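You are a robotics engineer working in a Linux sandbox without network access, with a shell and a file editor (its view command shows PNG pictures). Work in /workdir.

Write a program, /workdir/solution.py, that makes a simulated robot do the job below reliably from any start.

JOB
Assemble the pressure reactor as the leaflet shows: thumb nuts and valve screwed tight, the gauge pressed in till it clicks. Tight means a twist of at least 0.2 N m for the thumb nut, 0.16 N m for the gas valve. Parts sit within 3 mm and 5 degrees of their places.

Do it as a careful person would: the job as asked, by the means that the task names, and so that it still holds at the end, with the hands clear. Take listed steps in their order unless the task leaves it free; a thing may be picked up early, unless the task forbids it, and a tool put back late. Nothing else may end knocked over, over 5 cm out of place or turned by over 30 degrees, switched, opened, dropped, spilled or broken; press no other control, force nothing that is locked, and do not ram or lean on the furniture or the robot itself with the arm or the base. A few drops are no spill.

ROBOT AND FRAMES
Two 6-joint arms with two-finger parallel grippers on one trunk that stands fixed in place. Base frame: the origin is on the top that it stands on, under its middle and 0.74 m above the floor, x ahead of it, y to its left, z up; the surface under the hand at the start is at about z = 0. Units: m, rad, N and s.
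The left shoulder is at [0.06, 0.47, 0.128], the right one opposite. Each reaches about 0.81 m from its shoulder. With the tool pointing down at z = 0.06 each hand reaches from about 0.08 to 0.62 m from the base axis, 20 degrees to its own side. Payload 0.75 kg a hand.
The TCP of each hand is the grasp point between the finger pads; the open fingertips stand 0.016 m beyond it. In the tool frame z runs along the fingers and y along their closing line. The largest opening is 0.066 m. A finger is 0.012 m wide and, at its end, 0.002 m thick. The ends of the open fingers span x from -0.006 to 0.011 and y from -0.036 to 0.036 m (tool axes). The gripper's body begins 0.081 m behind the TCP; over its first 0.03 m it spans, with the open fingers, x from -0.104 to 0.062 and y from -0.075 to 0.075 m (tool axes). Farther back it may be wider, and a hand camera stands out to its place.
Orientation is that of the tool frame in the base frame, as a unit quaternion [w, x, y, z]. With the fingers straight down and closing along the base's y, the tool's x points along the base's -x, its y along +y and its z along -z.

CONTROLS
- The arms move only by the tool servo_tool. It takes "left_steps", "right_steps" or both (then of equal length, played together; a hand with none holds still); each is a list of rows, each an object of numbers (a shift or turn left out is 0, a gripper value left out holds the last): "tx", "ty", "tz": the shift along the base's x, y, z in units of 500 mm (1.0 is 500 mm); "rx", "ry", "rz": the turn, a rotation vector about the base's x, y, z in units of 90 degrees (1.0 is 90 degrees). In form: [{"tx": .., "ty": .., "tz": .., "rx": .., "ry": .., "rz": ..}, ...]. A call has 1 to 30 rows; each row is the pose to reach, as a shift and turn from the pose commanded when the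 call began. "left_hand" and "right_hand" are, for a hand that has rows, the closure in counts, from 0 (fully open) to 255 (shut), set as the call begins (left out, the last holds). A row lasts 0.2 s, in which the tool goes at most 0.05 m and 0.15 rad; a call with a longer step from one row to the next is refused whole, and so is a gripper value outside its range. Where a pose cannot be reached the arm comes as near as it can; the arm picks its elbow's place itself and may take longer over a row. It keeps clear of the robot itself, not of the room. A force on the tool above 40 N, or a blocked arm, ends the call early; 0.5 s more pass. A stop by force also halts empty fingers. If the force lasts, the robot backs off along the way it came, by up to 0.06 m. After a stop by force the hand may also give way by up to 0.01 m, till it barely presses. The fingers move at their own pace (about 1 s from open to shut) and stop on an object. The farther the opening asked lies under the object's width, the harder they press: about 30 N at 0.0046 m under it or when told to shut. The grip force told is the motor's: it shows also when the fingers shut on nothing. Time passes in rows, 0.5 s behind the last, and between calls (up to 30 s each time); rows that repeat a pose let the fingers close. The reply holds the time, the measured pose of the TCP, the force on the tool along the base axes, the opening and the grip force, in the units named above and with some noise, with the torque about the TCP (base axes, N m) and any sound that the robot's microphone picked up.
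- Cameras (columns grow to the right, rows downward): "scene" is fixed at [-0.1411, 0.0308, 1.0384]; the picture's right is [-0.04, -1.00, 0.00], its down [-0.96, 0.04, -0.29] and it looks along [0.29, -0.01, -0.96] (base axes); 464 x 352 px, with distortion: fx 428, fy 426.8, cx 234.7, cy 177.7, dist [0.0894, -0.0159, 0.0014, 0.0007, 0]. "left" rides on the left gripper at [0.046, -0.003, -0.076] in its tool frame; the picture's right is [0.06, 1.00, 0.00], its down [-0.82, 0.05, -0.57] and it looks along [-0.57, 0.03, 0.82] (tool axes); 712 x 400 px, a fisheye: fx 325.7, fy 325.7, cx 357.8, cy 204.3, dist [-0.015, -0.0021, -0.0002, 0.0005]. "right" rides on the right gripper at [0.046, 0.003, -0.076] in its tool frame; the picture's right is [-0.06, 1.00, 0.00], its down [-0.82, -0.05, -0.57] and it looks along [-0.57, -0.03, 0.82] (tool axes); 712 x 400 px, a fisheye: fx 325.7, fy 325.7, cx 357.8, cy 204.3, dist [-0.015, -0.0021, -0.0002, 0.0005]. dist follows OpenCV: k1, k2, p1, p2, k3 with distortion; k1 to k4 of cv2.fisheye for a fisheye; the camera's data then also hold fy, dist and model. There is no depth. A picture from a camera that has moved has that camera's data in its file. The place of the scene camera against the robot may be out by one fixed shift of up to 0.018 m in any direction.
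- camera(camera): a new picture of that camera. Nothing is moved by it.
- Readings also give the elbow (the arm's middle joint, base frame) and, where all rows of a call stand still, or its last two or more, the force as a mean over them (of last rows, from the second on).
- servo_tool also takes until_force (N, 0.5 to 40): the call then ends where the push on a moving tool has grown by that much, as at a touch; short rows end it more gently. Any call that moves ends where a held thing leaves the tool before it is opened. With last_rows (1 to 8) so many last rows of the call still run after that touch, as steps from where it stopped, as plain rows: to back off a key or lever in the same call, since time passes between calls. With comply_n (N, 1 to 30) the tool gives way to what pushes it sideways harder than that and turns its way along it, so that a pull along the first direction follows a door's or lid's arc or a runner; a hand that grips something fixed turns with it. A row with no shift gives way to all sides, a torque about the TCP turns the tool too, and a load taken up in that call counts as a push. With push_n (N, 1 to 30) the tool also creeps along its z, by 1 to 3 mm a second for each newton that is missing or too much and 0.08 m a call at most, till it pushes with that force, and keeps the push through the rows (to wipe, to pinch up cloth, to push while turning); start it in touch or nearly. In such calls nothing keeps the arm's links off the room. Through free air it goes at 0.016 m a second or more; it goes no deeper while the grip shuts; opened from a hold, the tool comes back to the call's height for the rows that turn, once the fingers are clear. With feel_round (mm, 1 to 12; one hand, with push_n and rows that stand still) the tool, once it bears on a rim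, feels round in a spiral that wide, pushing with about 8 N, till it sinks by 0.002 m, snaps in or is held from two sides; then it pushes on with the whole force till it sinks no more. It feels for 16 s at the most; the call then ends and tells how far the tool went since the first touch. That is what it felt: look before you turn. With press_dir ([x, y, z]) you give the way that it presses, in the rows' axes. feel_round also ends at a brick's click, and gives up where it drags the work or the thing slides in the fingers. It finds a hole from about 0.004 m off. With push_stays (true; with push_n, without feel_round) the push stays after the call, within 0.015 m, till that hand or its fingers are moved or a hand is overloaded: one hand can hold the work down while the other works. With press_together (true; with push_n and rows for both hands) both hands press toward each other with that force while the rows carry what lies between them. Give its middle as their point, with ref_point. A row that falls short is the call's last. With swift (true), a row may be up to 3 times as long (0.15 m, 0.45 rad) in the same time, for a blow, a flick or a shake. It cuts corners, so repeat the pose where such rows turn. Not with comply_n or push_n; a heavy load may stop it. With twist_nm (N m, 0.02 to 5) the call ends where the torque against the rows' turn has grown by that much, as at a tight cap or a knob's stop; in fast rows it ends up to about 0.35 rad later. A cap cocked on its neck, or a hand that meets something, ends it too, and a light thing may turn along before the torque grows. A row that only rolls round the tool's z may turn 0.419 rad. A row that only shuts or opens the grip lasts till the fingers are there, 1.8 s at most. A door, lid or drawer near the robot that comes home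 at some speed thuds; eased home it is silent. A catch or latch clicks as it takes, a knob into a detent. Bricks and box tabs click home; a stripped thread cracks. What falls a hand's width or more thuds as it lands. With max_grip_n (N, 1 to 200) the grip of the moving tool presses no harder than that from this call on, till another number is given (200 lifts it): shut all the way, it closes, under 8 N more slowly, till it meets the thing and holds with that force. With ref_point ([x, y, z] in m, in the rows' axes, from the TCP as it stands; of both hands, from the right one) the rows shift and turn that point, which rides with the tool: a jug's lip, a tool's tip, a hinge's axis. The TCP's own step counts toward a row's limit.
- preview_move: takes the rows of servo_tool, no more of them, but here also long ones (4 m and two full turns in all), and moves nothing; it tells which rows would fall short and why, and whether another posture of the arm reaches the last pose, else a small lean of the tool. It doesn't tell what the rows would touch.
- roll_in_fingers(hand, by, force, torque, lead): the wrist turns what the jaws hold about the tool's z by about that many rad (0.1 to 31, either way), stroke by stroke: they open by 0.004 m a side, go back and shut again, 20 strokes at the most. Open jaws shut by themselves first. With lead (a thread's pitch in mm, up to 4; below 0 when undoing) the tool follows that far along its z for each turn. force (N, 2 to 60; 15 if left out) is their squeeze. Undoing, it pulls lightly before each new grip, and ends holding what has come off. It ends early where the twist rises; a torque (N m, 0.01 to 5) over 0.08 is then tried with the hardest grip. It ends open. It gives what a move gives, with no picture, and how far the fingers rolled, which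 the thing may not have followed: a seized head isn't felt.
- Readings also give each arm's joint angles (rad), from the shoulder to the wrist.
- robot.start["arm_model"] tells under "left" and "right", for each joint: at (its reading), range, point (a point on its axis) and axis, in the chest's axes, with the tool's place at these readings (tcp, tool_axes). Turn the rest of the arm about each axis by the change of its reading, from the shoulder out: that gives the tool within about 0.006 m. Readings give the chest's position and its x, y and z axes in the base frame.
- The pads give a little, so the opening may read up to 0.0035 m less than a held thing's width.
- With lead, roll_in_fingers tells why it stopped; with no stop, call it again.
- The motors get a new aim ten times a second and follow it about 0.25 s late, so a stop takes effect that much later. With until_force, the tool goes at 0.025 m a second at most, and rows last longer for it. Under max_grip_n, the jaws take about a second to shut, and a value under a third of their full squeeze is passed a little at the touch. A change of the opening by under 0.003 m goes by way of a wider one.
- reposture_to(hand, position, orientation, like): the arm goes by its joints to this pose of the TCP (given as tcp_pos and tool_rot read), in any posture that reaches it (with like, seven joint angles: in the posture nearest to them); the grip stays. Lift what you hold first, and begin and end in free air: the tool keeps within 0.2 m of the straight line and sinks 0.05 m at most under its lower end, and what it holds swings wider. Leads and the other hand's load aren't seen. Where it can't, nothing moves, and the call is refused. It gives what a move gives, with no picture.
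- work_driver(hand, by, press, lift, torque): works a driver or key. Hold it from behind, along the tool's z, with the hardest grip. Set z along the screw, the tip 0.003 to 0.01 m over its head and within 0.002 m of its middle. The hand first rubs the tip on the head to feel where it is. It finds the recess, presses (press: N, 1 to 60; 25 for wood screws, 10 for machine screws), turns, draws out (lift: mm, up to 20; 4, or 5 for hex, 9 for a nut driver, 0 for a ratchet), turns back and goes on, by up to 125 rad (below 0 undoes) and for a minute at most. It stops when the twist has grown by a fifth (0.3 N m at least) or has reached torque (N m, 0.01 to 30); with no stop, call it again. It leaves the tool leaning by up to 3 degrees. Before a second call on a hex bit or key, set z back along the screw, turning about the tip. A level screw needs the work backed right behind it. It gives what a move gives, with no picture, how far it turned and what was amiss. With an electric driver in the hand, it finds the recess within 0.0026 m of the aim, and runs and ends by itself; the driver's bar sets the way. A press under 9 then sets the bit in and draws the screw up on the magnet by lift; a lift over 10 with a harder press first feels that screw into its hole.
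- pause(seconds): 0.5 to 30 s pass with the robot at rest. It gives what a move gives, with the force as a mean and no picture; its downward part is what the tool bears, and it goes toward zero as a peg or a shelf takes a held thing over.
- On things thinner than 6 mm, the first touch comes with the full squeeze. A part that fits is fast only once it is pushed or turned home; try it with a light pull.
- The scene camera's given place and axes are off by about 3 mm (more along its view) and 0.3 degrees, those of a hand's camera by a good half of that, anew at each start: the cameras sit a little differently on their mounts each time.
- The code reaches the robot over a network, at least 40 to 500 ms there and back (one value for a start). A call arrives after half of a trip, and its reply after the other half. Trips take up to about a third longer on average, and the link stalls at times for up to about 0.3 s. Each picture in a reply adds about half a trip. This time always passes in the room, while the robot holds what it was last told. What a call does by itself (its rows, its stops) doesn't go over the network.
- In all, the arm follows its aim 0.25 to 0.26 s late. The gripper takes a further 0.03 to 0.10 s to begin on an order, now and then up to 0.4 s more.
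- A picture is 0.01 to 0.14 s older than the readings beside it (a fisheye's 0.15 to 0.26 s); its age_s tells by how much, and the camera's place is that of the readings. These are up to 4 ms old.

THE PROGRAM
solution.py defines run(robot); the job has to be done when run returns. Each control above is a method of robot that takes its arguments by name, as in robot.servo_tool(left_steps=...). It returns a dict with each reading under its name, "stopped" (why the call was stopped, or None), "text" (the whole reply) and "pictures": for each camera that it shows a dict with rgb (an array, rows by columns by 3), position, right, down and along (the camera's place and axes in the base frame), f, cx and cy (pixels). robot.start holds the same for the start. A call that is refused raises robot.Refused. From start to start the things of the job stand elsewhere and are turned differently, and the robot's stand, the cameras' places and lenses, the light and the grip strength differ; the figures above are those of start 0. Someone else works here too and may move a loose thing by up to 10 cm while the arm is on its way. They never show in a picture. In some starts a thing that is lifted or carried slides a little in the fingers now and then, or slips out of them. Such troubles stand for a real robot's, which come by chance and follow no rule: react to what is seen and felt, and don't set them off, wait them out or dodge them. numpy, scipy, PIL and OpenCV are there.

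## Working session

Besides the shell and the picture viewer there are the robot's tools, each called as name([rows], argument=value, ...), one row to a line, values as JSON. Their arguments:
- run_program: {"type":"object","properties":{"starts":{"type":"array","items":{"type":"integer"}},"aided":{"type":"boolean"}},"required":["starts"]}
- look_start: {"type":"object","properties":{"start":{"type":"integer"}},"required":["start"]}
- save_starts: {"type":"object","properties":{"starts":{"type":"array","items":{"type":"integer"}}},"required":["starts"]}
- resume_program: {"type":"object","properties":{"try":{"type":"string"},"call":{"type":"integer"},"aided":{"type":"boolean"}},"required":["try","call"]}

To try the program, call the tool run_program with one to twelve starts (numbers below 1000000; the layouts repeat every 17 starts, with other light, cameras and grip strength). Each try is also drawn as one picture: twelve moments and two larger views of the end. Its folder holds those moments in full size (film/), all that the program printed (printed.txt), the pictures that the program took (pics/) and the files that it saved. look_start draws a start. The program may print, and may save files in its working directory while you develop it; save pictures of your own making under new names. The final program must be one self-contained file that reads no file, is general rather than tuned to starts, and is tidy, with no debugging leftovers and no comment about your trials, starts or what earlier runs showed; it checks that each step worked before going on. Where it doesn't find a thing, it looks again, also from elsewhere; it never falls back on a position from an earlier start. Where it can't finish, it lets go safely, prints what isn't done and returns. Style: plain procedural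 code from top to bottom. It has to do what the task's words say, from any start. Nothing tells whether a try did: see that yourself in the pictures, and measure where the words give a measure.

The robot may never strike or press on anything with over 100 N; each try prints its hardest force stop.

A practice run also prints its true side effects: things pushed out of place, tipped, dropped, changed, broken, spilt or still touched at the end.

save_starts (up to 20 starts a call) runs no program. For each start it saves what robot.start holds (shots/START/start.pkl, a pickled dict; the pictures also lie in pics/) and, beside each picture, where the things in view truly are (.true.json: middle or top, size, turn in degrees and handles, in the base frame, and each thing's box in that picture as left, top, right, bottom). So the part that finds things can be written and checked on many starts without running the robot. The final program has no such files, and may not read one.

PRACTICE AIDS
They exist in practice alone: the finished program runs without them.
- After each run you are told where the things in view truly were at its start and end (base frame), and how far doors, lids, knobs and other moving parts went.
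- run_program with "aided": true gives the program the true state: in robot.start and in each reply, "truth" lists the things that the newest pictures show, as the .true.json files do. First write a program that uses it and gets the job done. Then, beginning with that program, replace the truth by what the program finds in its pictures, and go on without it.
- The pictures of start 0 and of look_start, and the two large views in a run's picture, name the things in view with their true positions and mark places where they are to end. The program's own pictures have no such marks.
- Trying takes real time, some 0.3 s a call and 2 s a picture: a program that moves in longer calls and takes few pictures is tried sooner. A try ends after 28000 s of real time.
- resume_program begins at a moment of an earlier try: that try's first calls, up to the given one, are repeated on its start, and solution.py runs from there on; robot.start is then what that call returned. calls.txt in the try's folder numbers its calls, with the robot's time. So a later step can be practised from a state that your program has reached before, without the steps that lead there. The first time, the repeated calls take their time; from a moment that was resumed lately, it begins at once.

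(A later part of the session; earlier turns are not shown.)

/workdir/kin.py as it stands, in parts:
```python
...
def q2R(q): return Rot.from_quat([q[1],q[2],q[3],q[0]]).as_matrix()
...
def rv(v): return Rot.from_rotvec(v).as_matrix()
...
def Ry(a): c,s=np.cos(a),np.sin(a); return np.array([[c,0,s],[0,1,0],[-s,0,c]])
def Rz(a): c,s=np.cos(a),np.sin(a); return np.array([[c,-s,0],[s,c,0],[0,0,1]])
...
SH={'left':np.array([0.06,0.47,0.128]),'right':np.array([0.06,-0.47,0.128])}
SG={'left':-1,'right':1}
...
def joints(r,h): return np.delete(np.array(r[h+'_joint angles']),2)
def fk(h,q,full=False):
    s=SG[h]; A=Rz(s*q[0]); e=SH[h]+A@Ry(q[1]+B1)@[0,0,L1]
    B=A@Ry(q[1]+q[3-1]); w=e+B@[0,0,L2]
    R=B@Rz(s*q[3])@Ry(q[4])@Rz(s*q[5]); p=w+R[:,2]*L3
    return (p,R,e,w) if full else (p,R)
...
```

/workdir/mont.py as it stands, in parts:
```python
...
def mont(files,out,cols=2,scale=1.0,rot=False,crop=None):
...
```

View /workdir/tmp/m.png

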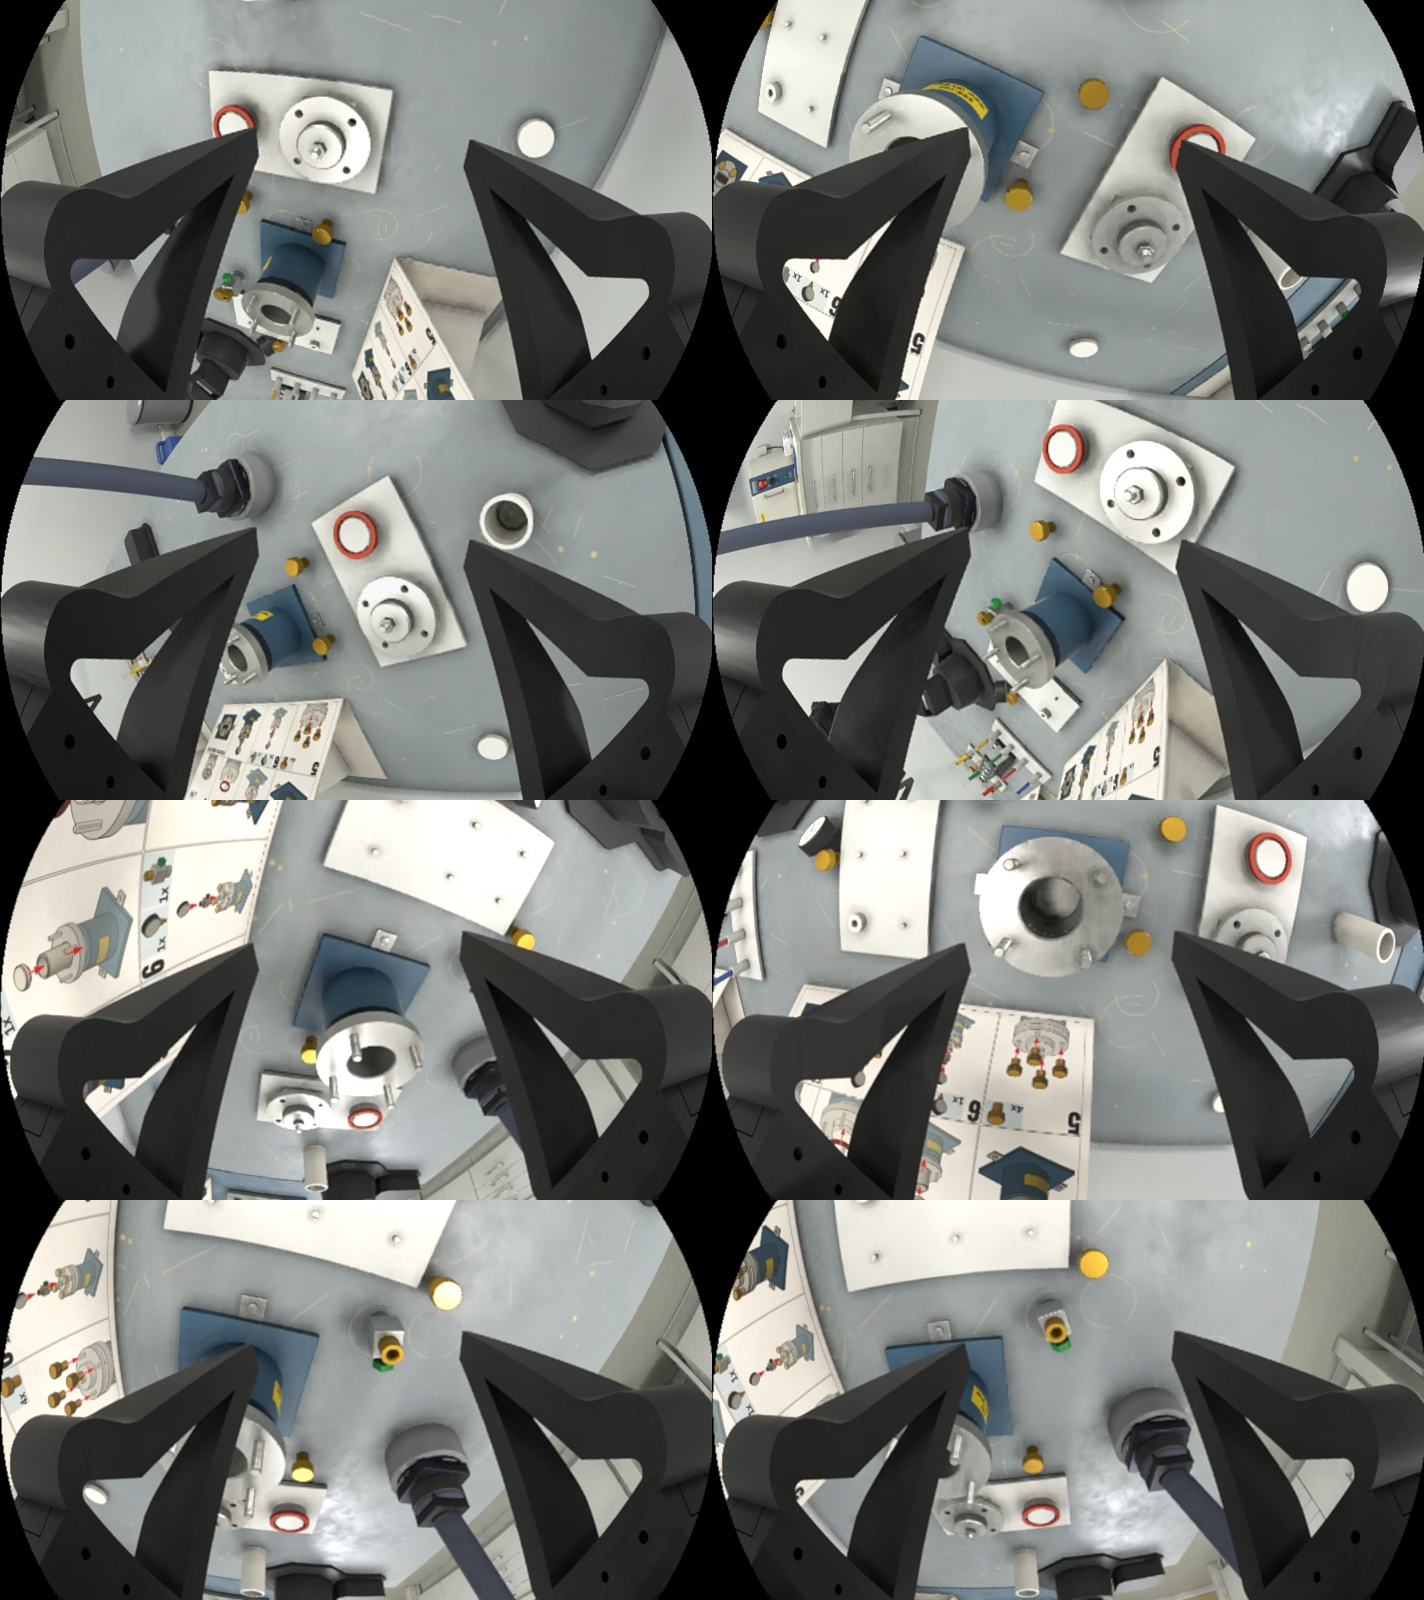

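```bash
cd /workdir; cat > vis0.py <<'EOF'
import numpy as np, cv2
from kin import *
cv2.setNumThreads(1)
def pose(R=np.eye(3),p=(0,0,0)):
    T=np.eye(4); T[:3,:3]=R; T[:3,3]=p; return T
def inv(T): return pose(T[:3,:3].T,-T[:3,:3].T@T[:3,3])
def xf(T,X): return X@T[:3,:3].T+T[:3,3]
def project(cam,Y):
    r=np.hypot(Y[:,0],Y[:,1])+1e-12; th=np.arctan2(r,Y[:,2]); k=cam['dist']; t=th*th
    d=th*(1+t*(k[0]+t*(k[1]+t*(k[2]+t*k[3]))))/r
    return np.c_[cam['f']*d*Y[:,0]+cam['cx'],cam['fy']*d*Y[:,1]+cam['cy']]
def rays(cam,u):
    x=(u[:,0]-cam['cx'])/cam['f']; y=(u[:,1]-cam['cy'])/cam['fy']; d=np.hypot(x,y)+1e-12; th=d; k=cam['dist']
    for _ in range(4):
        t=th*th; th=d/(1+t*(k[0]+t*(k[1]+t*(k[2]+t*k[3]))))
    return np.c_[np.sin(th)*x/d,np.sin(th)*y/d,np.cos(th)]
def cyl(r,z0,z1,mat,at=(0,0,0),R=np.eye(3),edges='tbs'):
    return dict(kind='cyl',half=np.array([r,r,(z1-z0)/2]),T=pose(R,np.array(at)+R@[0,0,(z0+z1)/2]),mat=mat,edges=edges)
def box(sx,sy,z0,z1,mat,at=(0,0,0),R=np.eye(3)):
    return dict(kind='box',half=np.array([sx/2,sy/2,(z1-z0)/2]),T=pose(R,np.array(at)+R@[0,0,(z0+z1)/2]),mat=mat,edges='')
def hole(r,z,mat,at=(0,0,0),R=np.eye(3),up=1):
    return cyl(r,z-1e-4,z+1e-4,mat,at,R,'t' if up>0 else 'b')
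def placed(model,T): return [dict(s,T=T@s['T']) for s in model]
def hit(s,eye,d):
    R=s['T'][:3,:3]; o=(eye-s['T'][:3,3])@R; v=d@R; h=s['half']
    v=np.where(np.abs(v)<1e-9,1e-9,v)
    if s['kind']=='box':
        a=(-h-o)/v; b=(h-o)/v; t0=np.minimum(a,b).max(1); t1=np.maximum(a,b).min(1)
    else:
        A=v[:,0]**2+v[:,1]**2; B=o[0]*v[:,0]+o[1]*v[:,1]; q=B*B-A*(o[0]**2+o[1]**2-h[0]**2); w=np.sqrt(np.maximum(q,0))
        a=(-h[2]-o[2])/v[:,2]; b=(h[2]-o[2])/v[:,2]
        t0=np.maximum((-B-w)/A,np.minimum(a,b)); t1=np.where(q>0,np.minimum((-B+w)/A,np.maximum(a,b)),-1)
    return np.where((t1>t0)&(t0>0),t0,np.inf)
def outline(s,eye,n=None):
    h=s['half']; R=s['T'][:3,:3]; o=(eye-s['T'][:3,3])@R; step=np.linalg.norm(o)*0.012 if n is None else None
    cnt=lambda L: n or int(np.clip(L/step,2,70))
    P=[];V=[]
    if s['kind']=='cyl':
        m=max(8,cnt(6.28*h[0])); a=np.arange(m)*2*np.pi/m; c=np.c_[np.cos(a),np.sin(a),0*a]
        for e,z in(('t',1),('b',-1)):
            if e in s['edges']: P.append(c*h[0]+[0,0,z*h[2]]); V.append(c[:,[1,0,2]]*[-1,1,0])
        rho=np.hypot(o[0],o[1])
        if 's' in s['edges'] and (n or rho>h[0]*1.05):
            m=cnt(2*h[2]); z=((np.arange(m)+.5)/m*2-1)*h[2]
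            for sg in(-1,1):
                b=np.arctan2(o[1],o[0])+sg*np.arccos(min(1,h[0]/rho)); P.append(np.c_[0*z+h[0]*np.cos(b),0*z+h[0]*np.sin(b),z]); V.append(np.tile([0,0,1.],(m,1)))
    else:
        for k in range(3):
            m=cnt(2*h[k]); z=((np.arange(m)+.5)/m*2-1)
            for a in(-1,1):
                for b in(-1,1):
                    X=np.zeros((m,3)); X[:,k]=z; X[:,(k+1)%3]=a; X[:,(k+2)%3]=b; P.append(X*h); V.append(np.tile(np.eye(3)[k],(m,1)))
    if not P: return np.zeros((0,3)),np.zeros((0,3))
    return xf(s['T'],np.vstack(P)),np.vstack(V)@R.T
def visible(solids,eye,X):
    d=X-eye; L=np.linalg.norm(d,axis=1); d=d/L[:,None]; ok=np.ones(len(X),bool)
    for s in solids: ok&=hit(dict(s,half=np.maximum(s['half']-5e-5,1e-6)),eye,d)>L-1e-4
    return ok
def samp(img,u):
    u=u.astype(np.float32); return cv2.remap(img,u[...,0],u[...,1],cv2.INTER_LINEAR,borderMode=cv2.BORDER_REPLICATE)
def openmask(rgb):
    g=cv2.GaussianBlur(rgb.max(2),(0,0),1); H,W=g.shape
    z=np.zeros((H,W),np.uint8)
    cv2.fillPoly(z,[np.array([[0,170],[130,165],[265,115],[275,165],[215,400],[0,400]]),np.array([[712,170],[600,170],[452,118],[450,170],[510,400],[712,400]])],1)
    m=((g<95)&(z>0)).astype(np.uint8); m=cv2.morphologyEx(m,cv2.MORPH_CLOSE,np.ones((5,5),np.uint8))
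    yy,xx=np.mgrid[:H,:W]; m|=(np.hypot(xx-357,yy-204)>350).astype(np.uint8); m[:2]=m[-2:]=1
    return cv2.dilate(m,np.ones((7,7),np.uint8))
def match(cam,img,mask,Tc,X,V,sig):
    Ti=inv(Tc); Y=xf(Ti,X); u=project(cam,Y); t=project(cam,Y+1e-5*V@Ti[:3,:3].T)-u; t/=np.linalg.norm(t,axis=1)[:,None]+1e-12; n=np.c_[-t[:,1],t[:,0]]
    L=max(3,int(2.5*sig)); s=np.arange(-L-1,L+1.1,.5); U=u[:,None]+s[None,:,None]*n[:,None]
    P=sum(samp(img,U+k*t[:,None]) for k in(-1,0,1))/3
    G=np.linalg.norm(P[:,4:]-P[:,:-4],axis=2); s=s[2:-2]
    inside=(u[:,0]>2)&(u[:,0]<img.shape[1]-3)&(u[:,1]>2)&(u[:,1]<img.shape[0]-3)
    M=samp(mask,U[:,2:-2]); G=G*(M==0)
    pk=np.zeros_like(G); pk[:,1:-1]=(G[:,1:-1]>=G[:,2:])&(G[:,1:-1]>G[:,:-2])&(G[:,2:]>0)&(G[:,:-2]>0)
    sc=pk*G/(G+25)*np.exp(-.5*(s/sig)**2); j=np.clip(sc.argmax(1),1,len(s)-2); i=np.arange(len(u))
    a,b,c=G[i,j-1],G[i,j],G[i,j+1]; off=s[j]+.5*np.clip(.5*(a-c)/(a-2*b+c-1e-9),-1,1)
    w=sc[i,j]*inside*(b>6)
    return u,n,off,w,inside&(samp(mask,u[:,None])[:,0]==0)
def grad(cam,Tc,X,n):
    Ti=inv(Tc); Y=xf(Ti,X); u=project(cam,Y)
    return np.stack([((project(cam,Y+1e-6*Ti[:3,k])-u)*n).sum(1)*1e6 for k in range(3)],1)
def campose(p): return pose(np.linalg.svd(np.c_[p['right'],p['down'],p['along']])[0]@np.linalg.svd(np.c_[p['right'],p['down'],p['along']])[2],p['position'])
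def twist(x,c): R=rv(x[:3]); return pose(R,c-R@c+x[3:])
def all_edges(solids,eye,use=None):
    E=[outline(s,eye) for s in (use or solids)]; X=np.vstack([e[0] for e in E]); V=np.vstack([e[1] for e in E]); ok=visible(solids,eye,X); return X[ok],V[ok]
def fitcam(p,Tc,solids,sigs,use=None):
    img=p['rgb'].astype(np.float32); mask=p.setdefault('mask',openmask(p['rgb']))
    X,V=all_edges(solids,Tc[:3,3],use)
    for sg in sigs:
        u,n,off,w,ins=match(p,img,mask,Tc,X,V,sg); g=grad(p,Tc,X,n); c=Tc[:3,3]; J=-np.c_[np.cross(X-c,g),g]
        x=np.linalg.solve((J.T*w)@J+np.diag([1e3]*3+[1e5]*3)*sg,(J.T*w)@off); Tc=twist(x,c)@Tc
    return Tc,w.sum()/max(1,ins.sum()),ins.sum()
def draw(p,Tc,solids,z=1,col=(0,255,0)):
    im=cv2.resize(p['rgb'][:,:,::-1],None,fx=z,fy=z,interpolation=cv2.INTER_CUBIC); X,V=all_edges(solids,Tc[:3,3])
    for x,y in (project(p,xf(inv(Tc),X))+.5)*z-.5:
        if 0<=x<im.shape[1]-1 and 0<=y<im.shape[0]-1: im[int(round(y)),int(round(x))]=col
    return im
EOF
cat > cal1.py <<'EOF'
from vis0 import *
import pickle,sys,mont
def scene(truth):
    S=[]
    for t in truth:
        c=np.array(t['centre']); T=pose(Rz(t['yaw']*D),[c[0],c[1],t['foot_top_z'][0]]); n=t['name']
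        if t['tilt']: continue
        m={'parts board':[box(.13,.22,0,.012,'w')],'thumb nut':[cyl(.013,.018,.031,'b'),cyl(.0075,0,.018,'b')],'white liner':[cyl(.022,0,.091,'w'),hole(.018,.091,'k')],
           'liner lid':[cyl(.022,.007,.015,'w')],'red gasket':[cyl(.029,0,.006,'r')],'reactor head':[cyl(.052,0,.012,'s'),cyl(.025,.012,.026,'s')]}.get(n)
        if m: S+=placed(m,T)
    return S
def truth_of(L):
    d={}
    for e in L:
        for t in e['truth']: d[(t['name'],tuple(t['centre']))]=t
    return list(d.values())
if __name__=='__main__':
  for st in [0,4,9]:
    L=pickle.load(open(f'runs/003_start{st}/log.pkl','rb')); S=scene(truth_of(L)); out=[]
    for i,e in enumerate(L):
        p=e['pic']; T0=campose(p); tcp=np.array(e['r'][e['h']+'_tcp_pos']); rng=np.random.default_rng(0)
        # coarse search by oriented chamfer
        g=cv2.GaussianBlur(p['rgb'].astype(np.float32),(0,0),1); m=openmask(p['rgb'])
        E=(cv2.Canny(p['rgb'],80,160)>0)&(m==0); DT=np.minimum(cv2.distanceTransform((~E).astype(np.uint8),2,3),8); DT[m>0]=5
        X,V=all_edges(S,T0[:3,3]); u=project(p,xf(inv(T0),X)); X=X[(abs(u-[356,200])<[380,230]).all(1)][::3]
        xs=rng.normal(size=(1500,6))*np.r_[[2.5*D]*3,[.003]*3]
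        f=lambda x: samp(DT,project(p,xf(inv(twist(x,tcp)@T0),X))[None]).mean()
        c=np.array([f(x) for x in xs]); best=[fitcam(p,twist(xs[k],tcp)@T0,S,[6,6,4,4,3,2,2,1.5,1.2,1,1]) for k in np.argsort(c)[:5]]
        Tc,sc,n=max(best,key=lambda b:b[1]); dT=Tc@inv(T0); Rt=q2R(e['r'][e['h']+'_tool_rot']); w=Rot.from_matrix(dT[:3,:3]).as_rotvec()/D; dp=(xf(dT,tcp)-tcp)*1e3
        if st==0: print(st,i,e['h'],'%.2f'%sc,n,'base',w.round(1),dp.round(1),'tool',(w@Rt).round(1),(dp@Rt).round(1),joints(e['r'],e['h']).round(1))
        out.append((Tc,sc,n))
    pickle.dump(out,open(f'tmp/cal{st}.pkl','wb'))
EOF
time python3 cal1.py
```

```text
0 0 left 0.59 637 base [-1.4  2.6  3.7] [-1.8 -2.1  2.3] tool [ 2.7 -1.7 -3.5] [-2.  -2.3 -2. ] [ 0.6 -0.1  1.5  0.1  1.8 -0.9]
0 1 left 0.62 471 base [-0.6  3.2  3. ] [-0.4  0.2  5.3] tool [ 2.4 -1.8 -3.2] [-1.  -2.3 -4.7] [ 0.6  0.2  1.2  0.4  1.9 -0.8]
0 2 left 0.57 655 base [0.7 2.9 3.6] [2.1 4.2 0. ] tool [-1.7  2.4 -3.7] [-3.6  3.1 -0.1] [1.4 0.4 1.  0.  1.7 1.8]
0 3 left 0.58 487 base [-0.8  3.6  4.2] [-1.8 -0.3  1.9] tool [ 2.4 -2.  -4.6] [-1.2 -1.6 -1.8] [ 0.9  0.1  1.5  0.1  1.4 -1. ]
0 4 left 0.59 749 base [-1.1  3.2  4.2] [-2.6 -0.3  1.1] tool [ 3.  -1.8 -4.2] [-0.9 -2.3 -1.2] [ 1.  -0.2  1.8 -0.   1.5 -0.9]
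0 5 left 0.60 685 base [-1.3  2.6  2.6] [-0.8 -3.9  6. ] tool [ 2.9  0.  -2.6] [-1.  -6.1 -3.7] [ 0.5 -0.5  2.   0.5  1.9 -0.1]
0 6 left 0.58 518 base [-0.2  3.7  4.4] [-1.2 -0.4  1.4] tool [ 2.9  1.  -4.8] [ 0.1 -1.4 -1.3] [ 1.1 -0.   1.7  0.1  1.3 -0. ]
0 7 left 0.69 257 base [-1.3  2.5  4. ] [-2.   1.1  0.2] tool [ 2.9  0.2 -4. ] [ 1.9 -1.2 -0.1] [ 1.   0.3  1.2  0.   1.6 -0. ]
0 8 left 0.56 586 base [0.4 3.2 3.3] [3.2 4.1 0.7] tool [-1.7  2.4 -3.5] [-4.8  1.8 -1.2] [1.3 0.4 1.  0.1 1.7 1.9]
0 9 left 0.60 728 base [-0.2  2.7  2.9] [ 0.9 -0.4  6.6] tool [ 2.8 -1.2 -2.6] [-0.4 -3.4 -5.8] [ 0.5  0.3  1.2  0.5  2.1 -0.6]
0 10 left 0.56 530 base [0.4 3.3 4.2] [0.7 1.7 0.2] tool [ 3.   1.4 -4.2] [ 1.4  1.2 -0.2] [1.4 0.2 1.4 0.  1.5 0.1]
0 11 left 0.54 667 base [-0.5  2.1  3.6] [-2.1  0.9  2.1] tool [ 1.8 -2.7 -2.6] [-0.2 -2.9 -1.2] [ 0.8  0.5  1.1  0.   2.  -1.3]
0 12 left 0.60 646 base [0.4 3.  3.7] [ 2.1  3.5 -0.3] tool [-1.1  2.7 -3.8] [-2.8  3.   0.2] [ 1.3  0.4  1.1 -0.   1.7  1.6]
0 13 left 0.64 435 base [-0.7  1.5  3.8] [-4.1  2.   0.3] tool [ 2.6  0.7 -3.1] [ 3.8 -2.5  0.3] [ 1.1  0.1  1.4 -0.1  1.9  0.1]
0 14 left 0.60 652 base [0.2 2.6 3.6] [ 0.   2.1 -0.1] tool [ 1.   2.5 -3.5] [0.8 1.9 0.2] [1.3 0.2 1.2 0.  1.7 0.8]
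0 15 left 0.61 580 base [1.  3.  2.4] [0.6 0.9 4.2] tool [-0.1  2.3 -3.2] [ 1.5  0.3 -4.1] [1.  0.3 1.1 0.5 1.8 1.3]
0 16 right 0.55 613 base [4.7 5.3 3.3] [-4.   0.3  2.4] tool [-3.1 -6.1 -3.8] [-1.5  3.8 -2.3] [ 0.8  0.1  1.4 -0.   1.7 -1.2]
0 17 right 0.39 498 base [4.3 1.2 2.9] [-30.4   3.    2.3] tool [-0.6 -4.3 -3. ] [-7.2 29.7 -1.4] [ 0.8 -0.4  1.7  0.   1.8 -0.8]
0 18 right 0.51 411 base [4.3 4.7 3. ] [-4.4 -2.5  8. ] tool [-5.8 -2.7 -2.9] [ 2.9  4.6 -7.7] [ 0.9  0.2  1.4  0.1  1.6 -0.4]
0 19 right 0.59 572 base [2.5 5.8 4.7] [-4.1 -5.8  2.8] tool [-2.8  5.2 -5.2] [ 5.  -5.3 -2.2] [1.2 0.5 0.8 0.  2.  1. ]
0 20 right 0.55 540 base [5.4 4.1 4.2] [-6.7  0.9  6.3] tool [-4.9 -4.2 -4.7] [-0.2  7.5 -5.3] [ 0.7 -0.1  1.5  0.1  1.8 -0.7]
0 21 right 0.37 457 base [ 1.8 10.9  1.3] [ 6.1 -9.5 11.4] tool [-7.9  5.3 -5.6] [  3.7 -14.6  -5.4] [ 1.4  0.3  1.2 -0.2  2.   0.6]
0 22 right 0.57 565 base [4.  4.3 4.1] [-11.3   2.4   4.5] tool [-5.7 -2.2 -3.9] [ 1.6 11.5 -4.4] [ 0.8 -0.4  1.7  0.   1.7 -0.4]
0 23 right 0.52 429 base [0.8 3.4 1.8] [ 0.  -6.6  0.5] tool [3.  2.4 0.5] [-5.  -1.8 -4. ] [ 1.2 -0.   1.6 -0.   0.9  2.4]
0 24 right 0.61 438 base [2.8 5.6 2.1] [-10.2  -0.4   2.8] tool [-4.2 -4.5 -2.2] [-3.2  9.8 -2.5] [ 1.1 -0.2  1.9  0.   1.5 -0.9]
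0 25 right 0.45 382 base [0.9 2.9 0.8] [ 2.2 -6.8  0.6] tool [-0.3  2.9  1.2] [-3.6 -4.7 -4. ] [ 1.2 -0.1  1.9  0.1  0.7  1.4]
0 26 right 0.53 688 base [4.3 4.6 3.2] [-12.2   4.    6. ] tool [-5.9 -1.8 -3.5] [ 1.4 13.3 -4.9] [ 0.9 -0.5  2.   0.1  1.7 -0.3]
0 27 right 0.59 512 base [0.9 3.8 5.3] [-3.  -8.6  0.1] tool [ 4.8 -2.7 -3.6] [-7.7  3.6 -3.2] [ 1.2  0.6  0.5 -0.   1.7 -2.7]
0 28 right 0.56 518 base [2.1 5.2 2.9] [-15.2  -2.3   1.6] tool [-5.1 -2.1 -2.9] [ 1.9 15.3 -1.2] [ 1.2 -0.3  1.9  0.   1.6 -0.4]
0 29 right 0.59 355 base [0.4 6.1 3.6] [-9.3 -4.7 -2.4] tool [-3.7  4.7 -3.8] [10.6  0.6  1.3] [ 1.3  0.1  1.3 -0.2  1.7  0.8]
0 30 right 0.48 587 base [4.4 4.9 2.3] [-5.3  0.9  5.9] tool [-4.6 -4.7 -2.5] [-2.   5.8 -5. ] [ 0.9 -0.   1.7  0.2  1.5 -0.8]
0 31 right 0.60 628 base [5.4 1.5 2. ] [ 3.2 -4.  15. ] tool [ 2.5  5.1 -1.6] [  6.5   0.3 -14.4] [0.8 0.1 1.4 0.6 1.3 2.2]
real	1m22.995s
user	1m21.528s
sys	0m1.425s
```

```bash
cd /workdir; cat > cal2.py <<'EOF'
from vis0 import *
import pickle,sys
from scipy.optimize import least_squares
np.set_printoptions(linewidth=200,suppress=True)
def grav(h,q):
    p,R,e,w=fk(h,q,True); s=SG[h]; A=Rz(s*q[0]); B=A@Ry(q[1]+q[2])
    hand=w+R@[-0.008,0,0.09]; ms=[((SH[h]+e)/2,.8),((e+w)/2,.75),(hand,.6)]
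    ax=[(A[:,1],SH[h],0),(A[:,1],e,1),(s*B[:,2],w,2),(B@Rz(s*q[3])[:,1],w,2),(s*R[:,2],w,2)]
    return np.array([0]+[sum(np.cross(c-o,[0,0,-9.8*m])@a for c,m in ms[k:]) for a,o,k in ax])
def model(h,e,x,mode):
    r=e['r']; q=joints(r,h); T0=campose(e['pic']); Tt=pose(q2R(r[h+'_tool_rot']),r[h+'_tcp_pos'])
    p,R=fk(h,q); C=inv(Tt)@T0
    dq=x[:6].copy()
    if mode>0: dq+=x[12:18]*grav(h,q)
    if mode>1: dq+=x[18:24]*np.tanh((e['cmd']['q']-q)/0.005)
    if mode>2: dq+=x[24:30]*(q-[1,0,1.5,0,1.6,0])
    p2,R2=fk(h,q+dq)
    return pose(R2,p2)@inv(pose(R,p))@T0@twist(x[6:12],np.zeros(3)),C
if __name__=='__main__':
  for st in [0,4,9]:
    L=pickle.load(open(f'runs/003_start{st}/log.pkl','rb')); O=pickle.load(open(f'tmp/cal{st}.pkl','rb'))
    for h in SH:
        I=[i for i,e in enumerate(L) if e['h']==h and O[i][1]>0.5]
        for mode in [0,1,2]:
            def res(x):
                o=[]
                for i in I:
                    T,C=model(h,L[i],x,mode); d=inv(T)@O[i][0]
                    o+=list(Rot.from_matrix(d[:3,:3]).as_rotvec()/(.2*D))+list(d[:3,3]/.001)
                return np.r_[o,x/np.r_[[5*D]*6,[.2*D]*3,[.002]*3,[.01,.01,.02,.1,.1,.1],[.01]*6,[.02]*6]]
            r=least_squares(res,np.zeros(30),loss='soft_l1',x_scale=.01); f=r.fun[:-30].reshape(-1,6)
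            print(st,h,len(I),mode,'med',(np.median(abs(f),0)*[.2,.2,.2,1,1,1]).round(2),'off',(r.x[:6]/D).round(1),'cam',(r.x[6:9]/D).round(1),(r.x[9:12]*1e3).round(1),'k',r.x[13:18].round(3),'bl',(r.x[18:24]/D).round(2))
EOF
time python3 cal2.py
```

```text
0 left 16 0 med [0.19 0.1  0.13 0.63 0.55 0.28] off [-1.3  0.3 -0.5  2.8  1.4  2.8] cam [-0.2 -0.  -0. ] [-0.1  0.7  1.2] k [0. 0. 0. 0. 0.] bl [0. 0. 0. 0. 0. 0.]
0 left 16 1 med [0.16 0.06 0.13 0.65 0.5  0.4 ] off [-1.3  0.2 -1.6  2.9  1.4  2.8] cam [-0.2 -0.1 -0.1] [-0.1  0.7  1.4] k [0.    0.007 0.01  0.001 0.013] bl [0. 0. 0. 0. 0. 0.]
0 left 16 2 med [0.14 0.06 0.1  0.59 0.65 0.29] off [-1.3  0.2 -1.1  2.9  1.3  2.8] cam [-0.2 -0.  -0. ] [0.  0.7 1.3] k [0.    0.004 0.01  0.001 0.035] bl [ 0.01 -0.02 -0.06 -0.04 -0.14  0.05]
0 right 12 0 med [0.15 0.11 0.12 0.49 0.92 1.17] off [-2.5 -0.6  0.7  6.3  0.7 -5.4] cam [-0.1 -0.1 -0.1] [ 0.2  0.6 -1.7] k [0. 0. 0. 0. 0.] bl [0. 0. 0. 0. 0. 0.]
0 right 12 1 med [0.11 0.12 0.08 0.54 0.97 0.85] off [-2.5 -0.9  0.4  6.3  0.7 -5.4] cam [-0.  -0.1 -0. ] [ 0.   0.7 -1.7] k [ 0.001  0.002 -0.017 -0.004  0.014] bl [0. 0. 0. 0. 0. 0.]
0 right 12 2 med [0.11 0.1  0.1  0.51 1.07 0.82] off [-2.5 -0.9  0.3  6.3  0.6 -5.4] cam [-0. -0. -0.] [-0.1  0.6 -1.5] k [ 0.001  0.002 -0.012 -0.006 -0.002] bl [ 0.05  0.01  0.02  0.12 -0.11  0.01]
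4 left 15 0 med [0.07 0.1  0.08 0.82 0.72 0.6 ] off [ 0.6  0.3 -0.2 -1.2  0.  -2. ] cam [-0.1 -0.  -0. ] [0.5 1.7 1.1] k [0. 0. 0. 0. 0.] bl [0. 0. 0. 0. 0. 0.]
4 left 15 1 med [0.07 0.1  0.07 0.74 0.66 0.49] off [ 0.6  0.2 -1.9 -1.2  0.  -2. ] cam [-0.1 -0.  -0. ] [0.6 1.7 1.2] k [ 0.     0.011 -0.005 -0.003  0.016] bl [0. 0. 0. 0. 0. 0.]
4 left 15 2 med [0.07 0.09 0.03 1.01 0.57 0.5 ] off [ 0.6  0.2 -1.6 -1.2 -0.1 -2. ] cam [-0. -0. -0.] [0.1 1.9 1.6] k [ 0.     0.009 -0.007 -0.005 -0.008] bl [-0.12 -0.11 -0.19 -0.03 -0.09  0.  ]
4 right 16 0 med [0.11 0.09 0.06 0.91 0.48 0.32] off [ 0.2  0.2 -0.6 -0.3  0.6  3.3] cam [-0.  0.  0.] [0.8 0.8 0.4] k [0. 0. 0. 0. 0.] bl [0. 0. 0. 0. 0. 0.]
4 right 16 1 med [0.05 0.09 0.02 0.78 0.44 0.35] off [ 0.2  0.1 -1.6 -0.3  0.7  3.4] cam [-0.   0.1  0. ] [0.7 0.7 0.8] k [ 0.001  0.006  0.013 -0.004  0.016] bl [0. 0. 0. 0. 0. 0.]
4 right 16 2 med [0.05 0.09 0.03 0.87 0.49 0.42] off [ 0.2  0.  -1.8 -0.3  0.6  3.4] cam [-0.  0.  0.] [1.  0.8 0.7] k [ 0.001  0.007  0.012 -0.003  0.006] bl [-0.08 -0.03 -0.04 -0.07  0.02 -0.15]
9 left 16 0 med [0.18 0.22 0.1  1.07 1.02 0.43] off [ 1.2  0.1 -1.  -1.4 -0.8 -2.6] cam [-0.1  0.   0. ] [-0.9 -0.   4.8] k [0. 0. 0. 0. 0.] bl [0. 0. 0. 0. 0. 0.]
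9 left 16 1 med [0.14 0.11 0.11 1.09 0.95 0.36] off [ 1.2 -0.5 -3.5 -1.3 -0.6 -2.6] cam [-0.1 -0.1 -0. ] [-0.8 -0.4  5.6] k [0.002 0.015 0.024 0.028 0.11 ] bl [0. 0. 0. 0. 0. 0.]
9 left 16 2 med [0.14 0.12 0.13 1.13 0.67 0.41] off [ 1.3 -0.6 -3.2 -1.4 -0.9 -2.6] cam [0.1 0.  0. ] [-1.2 -0.1  6.1] k [0.002 0.013 0.018 0.022 0.042] bl [-0.26 -0.03 -0.07 -0.24 -0.27 -0.13]
9 right 11 0 med [0.11 0.18 0.07 1.1  0.56 0.55] off [ 0.2 -0.3 -0.3  0.9 -0.7 -0.1] cam [-0.   0.2  0.1] [ 1.  -1.2  2.2] k [0. 0. 0. 0. 0.] bl [0. 0. 0. 0. 0. 0.]
9 right 11 1 med [0.12 0.23 0.06 1.26 0.83 0.41] off [ 0.1 -0.4 -1.1  1.  -0.6 -0.1] cam [-0.   0.1  0.1] [ 1.  -1.4  2.7] k [ 0.     0.004  0.025 -0.006  0.012] bl [0. 0. 0. 0. 0. 0.]
9 right 11 2 med [0.08 0.21 0.12 1.   0.48 0.43] off [ 0.2 -0.3 -1.   0.9 -0.7 -0. ] cam [-0.   0.1  0.1] [ 2.1 -1.   2.3] k [-0.     0.005  0.023 -0.006  0.008] bl [-0.25 -0.1  -0.18 -0.12  0.   -0.22]
real	2m3.688s
user	2m2.942s
sys	0m0.282s
```

```bash
cd /workdir
cat > tmp/a.py <<'EOF'
import sys; sys.path.insert(0,'/workdir')
from vis0 import *
import pickle,mont
L=pickle.load(open('runs/003_start0/log.pkl','rb')); O=pickle.load(open('tmp/cal0.pkl','rb'))
def plane(p,Tc,o,ex,ey,w,h,res):
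    yy,xx=np.mgrid[:h,:w]; X=o+(xx.reshape(-1,1)-w/2)*res*ex+(h/2-yy.reshape(-1,1))*res*ey
    im=samp(p['rgb'],project(p,xf(inv(Tc),X)).reshape(h,w,2))[:,:,::-1].copy(); return im
def grid(im,res,step=.01):
    h,w=im.shape[:2]
    for k in range(-20,21):
        x=int(w/2+k*step/res); y=int(h/2+k*step/res); c=(0,0,255) if k%5==0 else (0,255,255)
        for j in range(-20,21): cv2.circle(im,(x,int(h/2+j*step/res)),1 if k%5==0 and j%5==0 else 0,(0,0,255),-1)
    return im
ims=[]
for i,z in [(19,.008),(19,.11),(16,.008),(16,.11)]:
    ims.append(grid(plane(L[i]['pic'],O[i][0],np.array([.22,-.06,z]),np.array([0,-1,0]),np.array([1,0,0]),450,450,.0004),.0004))
for i in [16,24]:
    c=O[i][0][:3,3]; d=np.array([.215,-.06,0])-c; d[2]=0; d/=np.linalg.norm(d)
    ims.append(grid(plane(L[i]['pic'],O[i][0],np.array([.215,-.06,.07]),np.array([d[1],-d[0],0]),np.array([0,0,1]),450,450,.0004),.0004))
mont.mont(ims,'tmp/m.png',3)
EOF
python3 tmp/a.py
```

```text
(no output)
```

View /workdir/tmp/m.png

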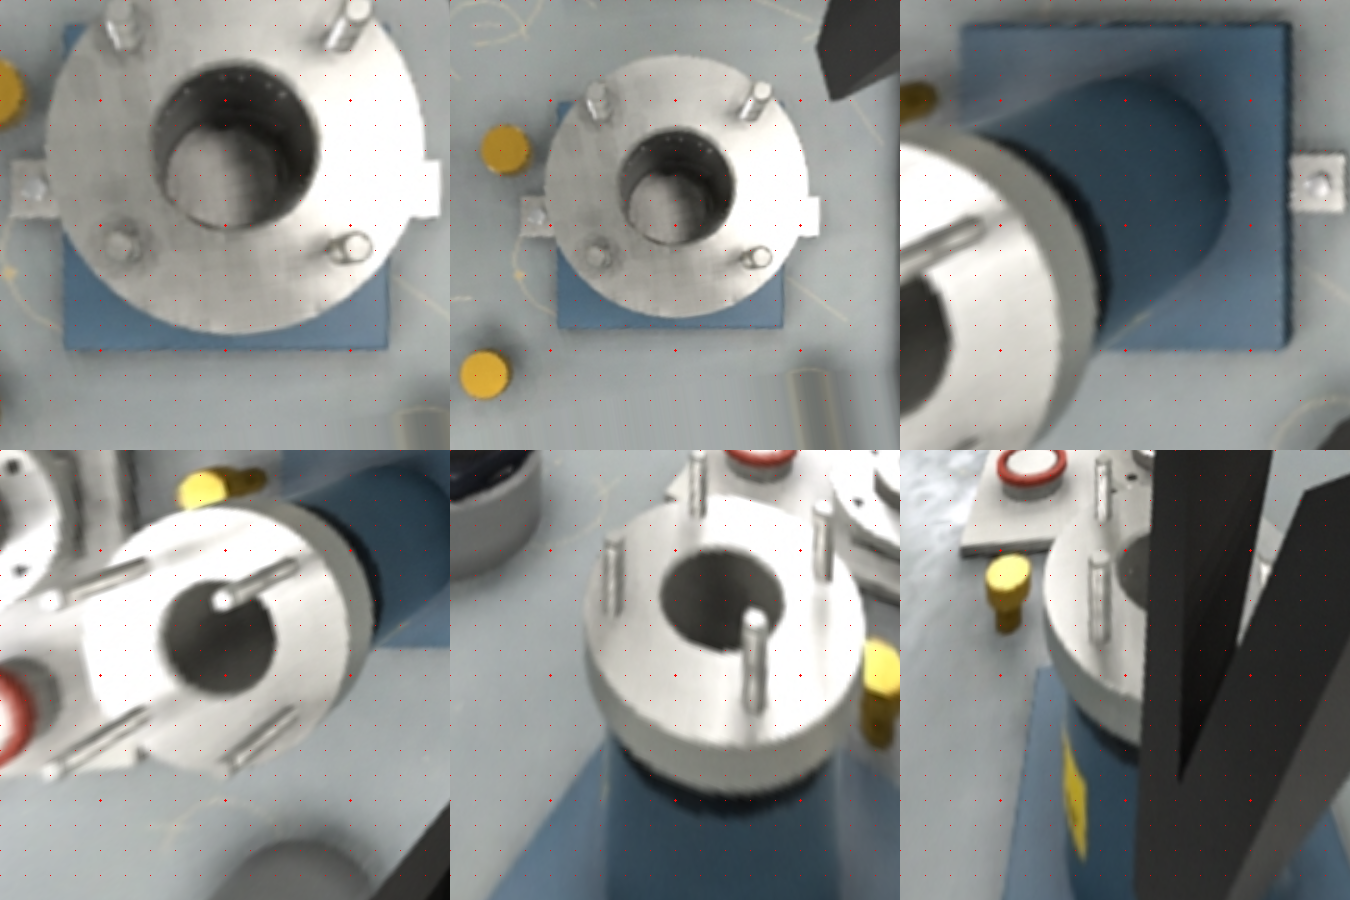

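```bash
cd /workdir; cat > shape.py <<'EOF'
from vis0 import *
import pickle,sys,mont
np.set_printoptions(linewidth=200,suppress=True)
def fitshape(views,build,P,free,sigs,prior=(.3*D,.002),n=36,verbose=True):
    """views: list of dict(pic,T). build(P,view)-> solids in world. P: dict of params (in place)."""
    for v in views: v.setdefault('T0',v['T'].copy()); v['pic'].setdefault('mask',openmask(v['pic']['rgb']))
    K=len(free)
    for sg in sigs:
        H=np.zeros((K,K)); b=np.zeros(K); back=[]; tot=[]
        for v in views:
            p=v['pic']; Tc=v['T']; eye=Tc[:3,3]; S=build(P,v)
            cnt=[int(np.clip((6.28*s['half'][0] if s['kind']=='cyl' else 2*s['half'].max())/np.linalg.norm(s['T'][:3,3]-eye)/.012,8,60)) for s in S]
            pts=lambda S:[np.vstack(a) for a in zip(*[outline(s,eye,c) for s,c in zip(S,cnt)])]
            X,V=pts(S); ok=visible(S,eye,X); X=X[ok]; V=V[ok]
            u,nn,off,w,ins=match(p,p['rgb'].astype(np.float32),p['mask'],Tc,X,V,sg); g=grad(p,Tc,X,nn); Jc=-np.c_[np.cross(X-eye,g),g]
            Js=np.zeros((len(X),K))
            for k,name in enumerate(free):
                Q=dict(P); Q[name]+=1e-5; Js[:,k]=((pts(build(Q,v))[0][ok]-X)*g).sum(1)*1e5
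            pr=np.diag([1/prior[0]**2]*3+[1/prior[1]**2]*3)*2
            d=v['T0']@inv(Tc); e=np.r_[Rot.from_matrix(d[:3,:3]).as_rotvec(),v['T0'][:3,3]-eye]
            A=np.linalg.inv((Jc.T*w)@Jc+pr); B=(Js.T*w)@Jc; bc=(Jc.T*w)@off+pr@e
            H+=(Js.T*w)@Js-B@A@B.T; b+=(Js.T*w)@off-B@A@bc; back.append((A,B,bc)); tot.append(np.sqrt((w*off**2).sum()/w.sum()))
        x=np.linalg.solve(H+np.diag([1e2 if f.startswith('a_') else 2e5 for f in free]),b)
        for k,name in enumerate(free): P[name]+=x[k]
        for v,(A,B,bc) in zip(views,back): v['T']=twist(A@(bc-B.T@x),v['T'][:3,3])@v['T']
    if verbose:
        sd=np.sqrt(np.diag(np.linalg.inv(H+1e-6*np.eye(K))))
        print('rms',np.round(np.median(tot),2),' '.join('%s=%.2f(%.2f)'%(f,P[f]*(1/D if f.startswith('a_') else 1e3),s*(1/D if f.startswith('a_') else 1e3)) for f,s in zip(free,sd)))
def crop(v,S,c,rad,z=None,size=330,over=True):
    p=v['pic']; Y=xf(inv(v['T']),np.array([c])); u=project(p,Y)[0]; r=rad/np.linalg.norm(Y)*p['f']; z=size/(2*r)
    M=np.array([[z,0,size/2-z*u[0]],[0,z,size/2-z*u[1]]]); im=cv2.warpAffine(p['rgb'][:,:,::-1],M,(size,size),flags=cv2.INTER_CUBIC)
    if over:
        X,V=all_edges(S,v['T'][:3,3])
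        for x,y in project(p,xf(inv(v['T']),X))*z+M[:,2]:
            if 0<=x<size-1 and 0<=y<size-1: cv2.circle(im,(int(round(x)),int(round(y))),1 if size>400 else 0,(0,0,255),-1)
    return im
EOF
cat > tmp/a.py <<'EOF'
import sys; sys.path.insert(0,'/workdir')
from shape import *
import cal1
L=pickle.load(open('runs/003_start0/log.pkl','rb')); O=pickle.load(open('tmp/cal0.pkl','rb'))
views=[dict(pic=e['pic'],T=o[0]) for e,o in zip(L,O) if o[1]>.52]
tr=cal1.truth_of(L); rest=cal1.scene([t for t in tr if t['name']=='parts board'])
P=dict(x=.235,y=-.06,a_y=0,pw=.13,pz=.008,br=.044,bz=.08,nr=.04,fr=.055,f0=.09,f1=.104,ir=.023,sd=.03,sr=.004,sz=.134,
 hx=.252,hy=.164,a_h=-86*D,hr=.052,h0=.02,h1=.03,kr=.024,k1=.044,hd=.03,hh=.0045,tr=.005,t1=.062,gx=.142,gy=.156,gr=.029,gi=.0235,g0=.026,g1=.032)
def build(P,v):
    g=type('g',(),P)
    R=[box(g.pw,g.pw,0,g.pz,'b'),cyl(g.br,g.pz,g.bz,'b'),cyl(g.nr,g.bz,g.f0,'k',edges='s'),cyl(g.fr,g.f0,g.f1,'s'),hole(g.ir,g.f1,'k')]+[cyl(g.sr,g.f1,g.sz,'s',(a*g.sd,b*g.sd,0),edges='ts') for a in(-1,1) for b in(-1,1)]
    Hd=[cyl(g.hr,g.h0,g.h1,'s'),cyl(g.kr,g.h1,g.k1,'s'),cyl(g.tr,g.k1,g.t1,'s',edges='ts')]+[hole(g.hh,g.h1,'k',(a*g.hd,b*g.hd,0)) for a in(-1,1) for b in(-1,1)]
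    G=[cyl(g.gr,g.g0,g.g1,'r'),hole(g.gi,g.g1,'k')]
    return rest+placed(R,pose(Rz(g.a_y),[g.x,g.y,0]))+placed(Hd,pose(Rz(g.a_h),[g.hx,g.hy,0]))+placed(G,pose(p=[g.gx,g.gy,0]))
fitshape(views,build,P,list(P),[4,3,3,2,2,1.5,1.2,1,1])
pickle.dump((views,P),open('tmp/sh0.pkl','wb'))
S=build(P,0); d=lambda c:sorted(views,key=lambda v:np.linalg.norm(v['T'][:3,3]-c))
c=[P['x'],P['y'],.08]; c2=[P['hx'],P['hy'],.04]
mont.mont([crop(v,S,c,.1,size=450) for v in d(c)[:8:2]]+[crop(v,S,c2,.07,size=450) for v in d(c2)[:2]],'tmp/m.png',3)
EOF
time python3 tmp/a.py
```

```text
rms 0.52 x=235.23(0.04) y=-60.55(0.04) a_y=0.01(0.03) pw=129.13(0.05) pz=10.08(0.11) br=42.87(0.05) bz=80.58(0.19) nr=40.00(1000000.00) fr=51.61(0.02) f0=90.70(0.19) f1=112.79(0.08) ir=22.94(0.05) sd=29.19(0.03) sr=3.66(0.03) sz=135.89(0.12) hx=252.21(0.04) hy=163.45(0.04) a_h=-85.91(0.10) hr=51.78(0.03) h0=28.88(0.20) h1=29.37(0.10) kr=25.33(0.03) k1=41.42(0.15) hd=29.19(0.05) hh=4.27(0.05) tr=3.98(0.07) t1=62.95(0.29) gx=142.21(0.05) gy=155.26(0.05) gr=29.05(0.03) gi=20.51(0.06) g0=27.04(0.20) g1=31.93(0.11)
real	1m20.620s
user	1m36.680s
sys	0m0.290s
```

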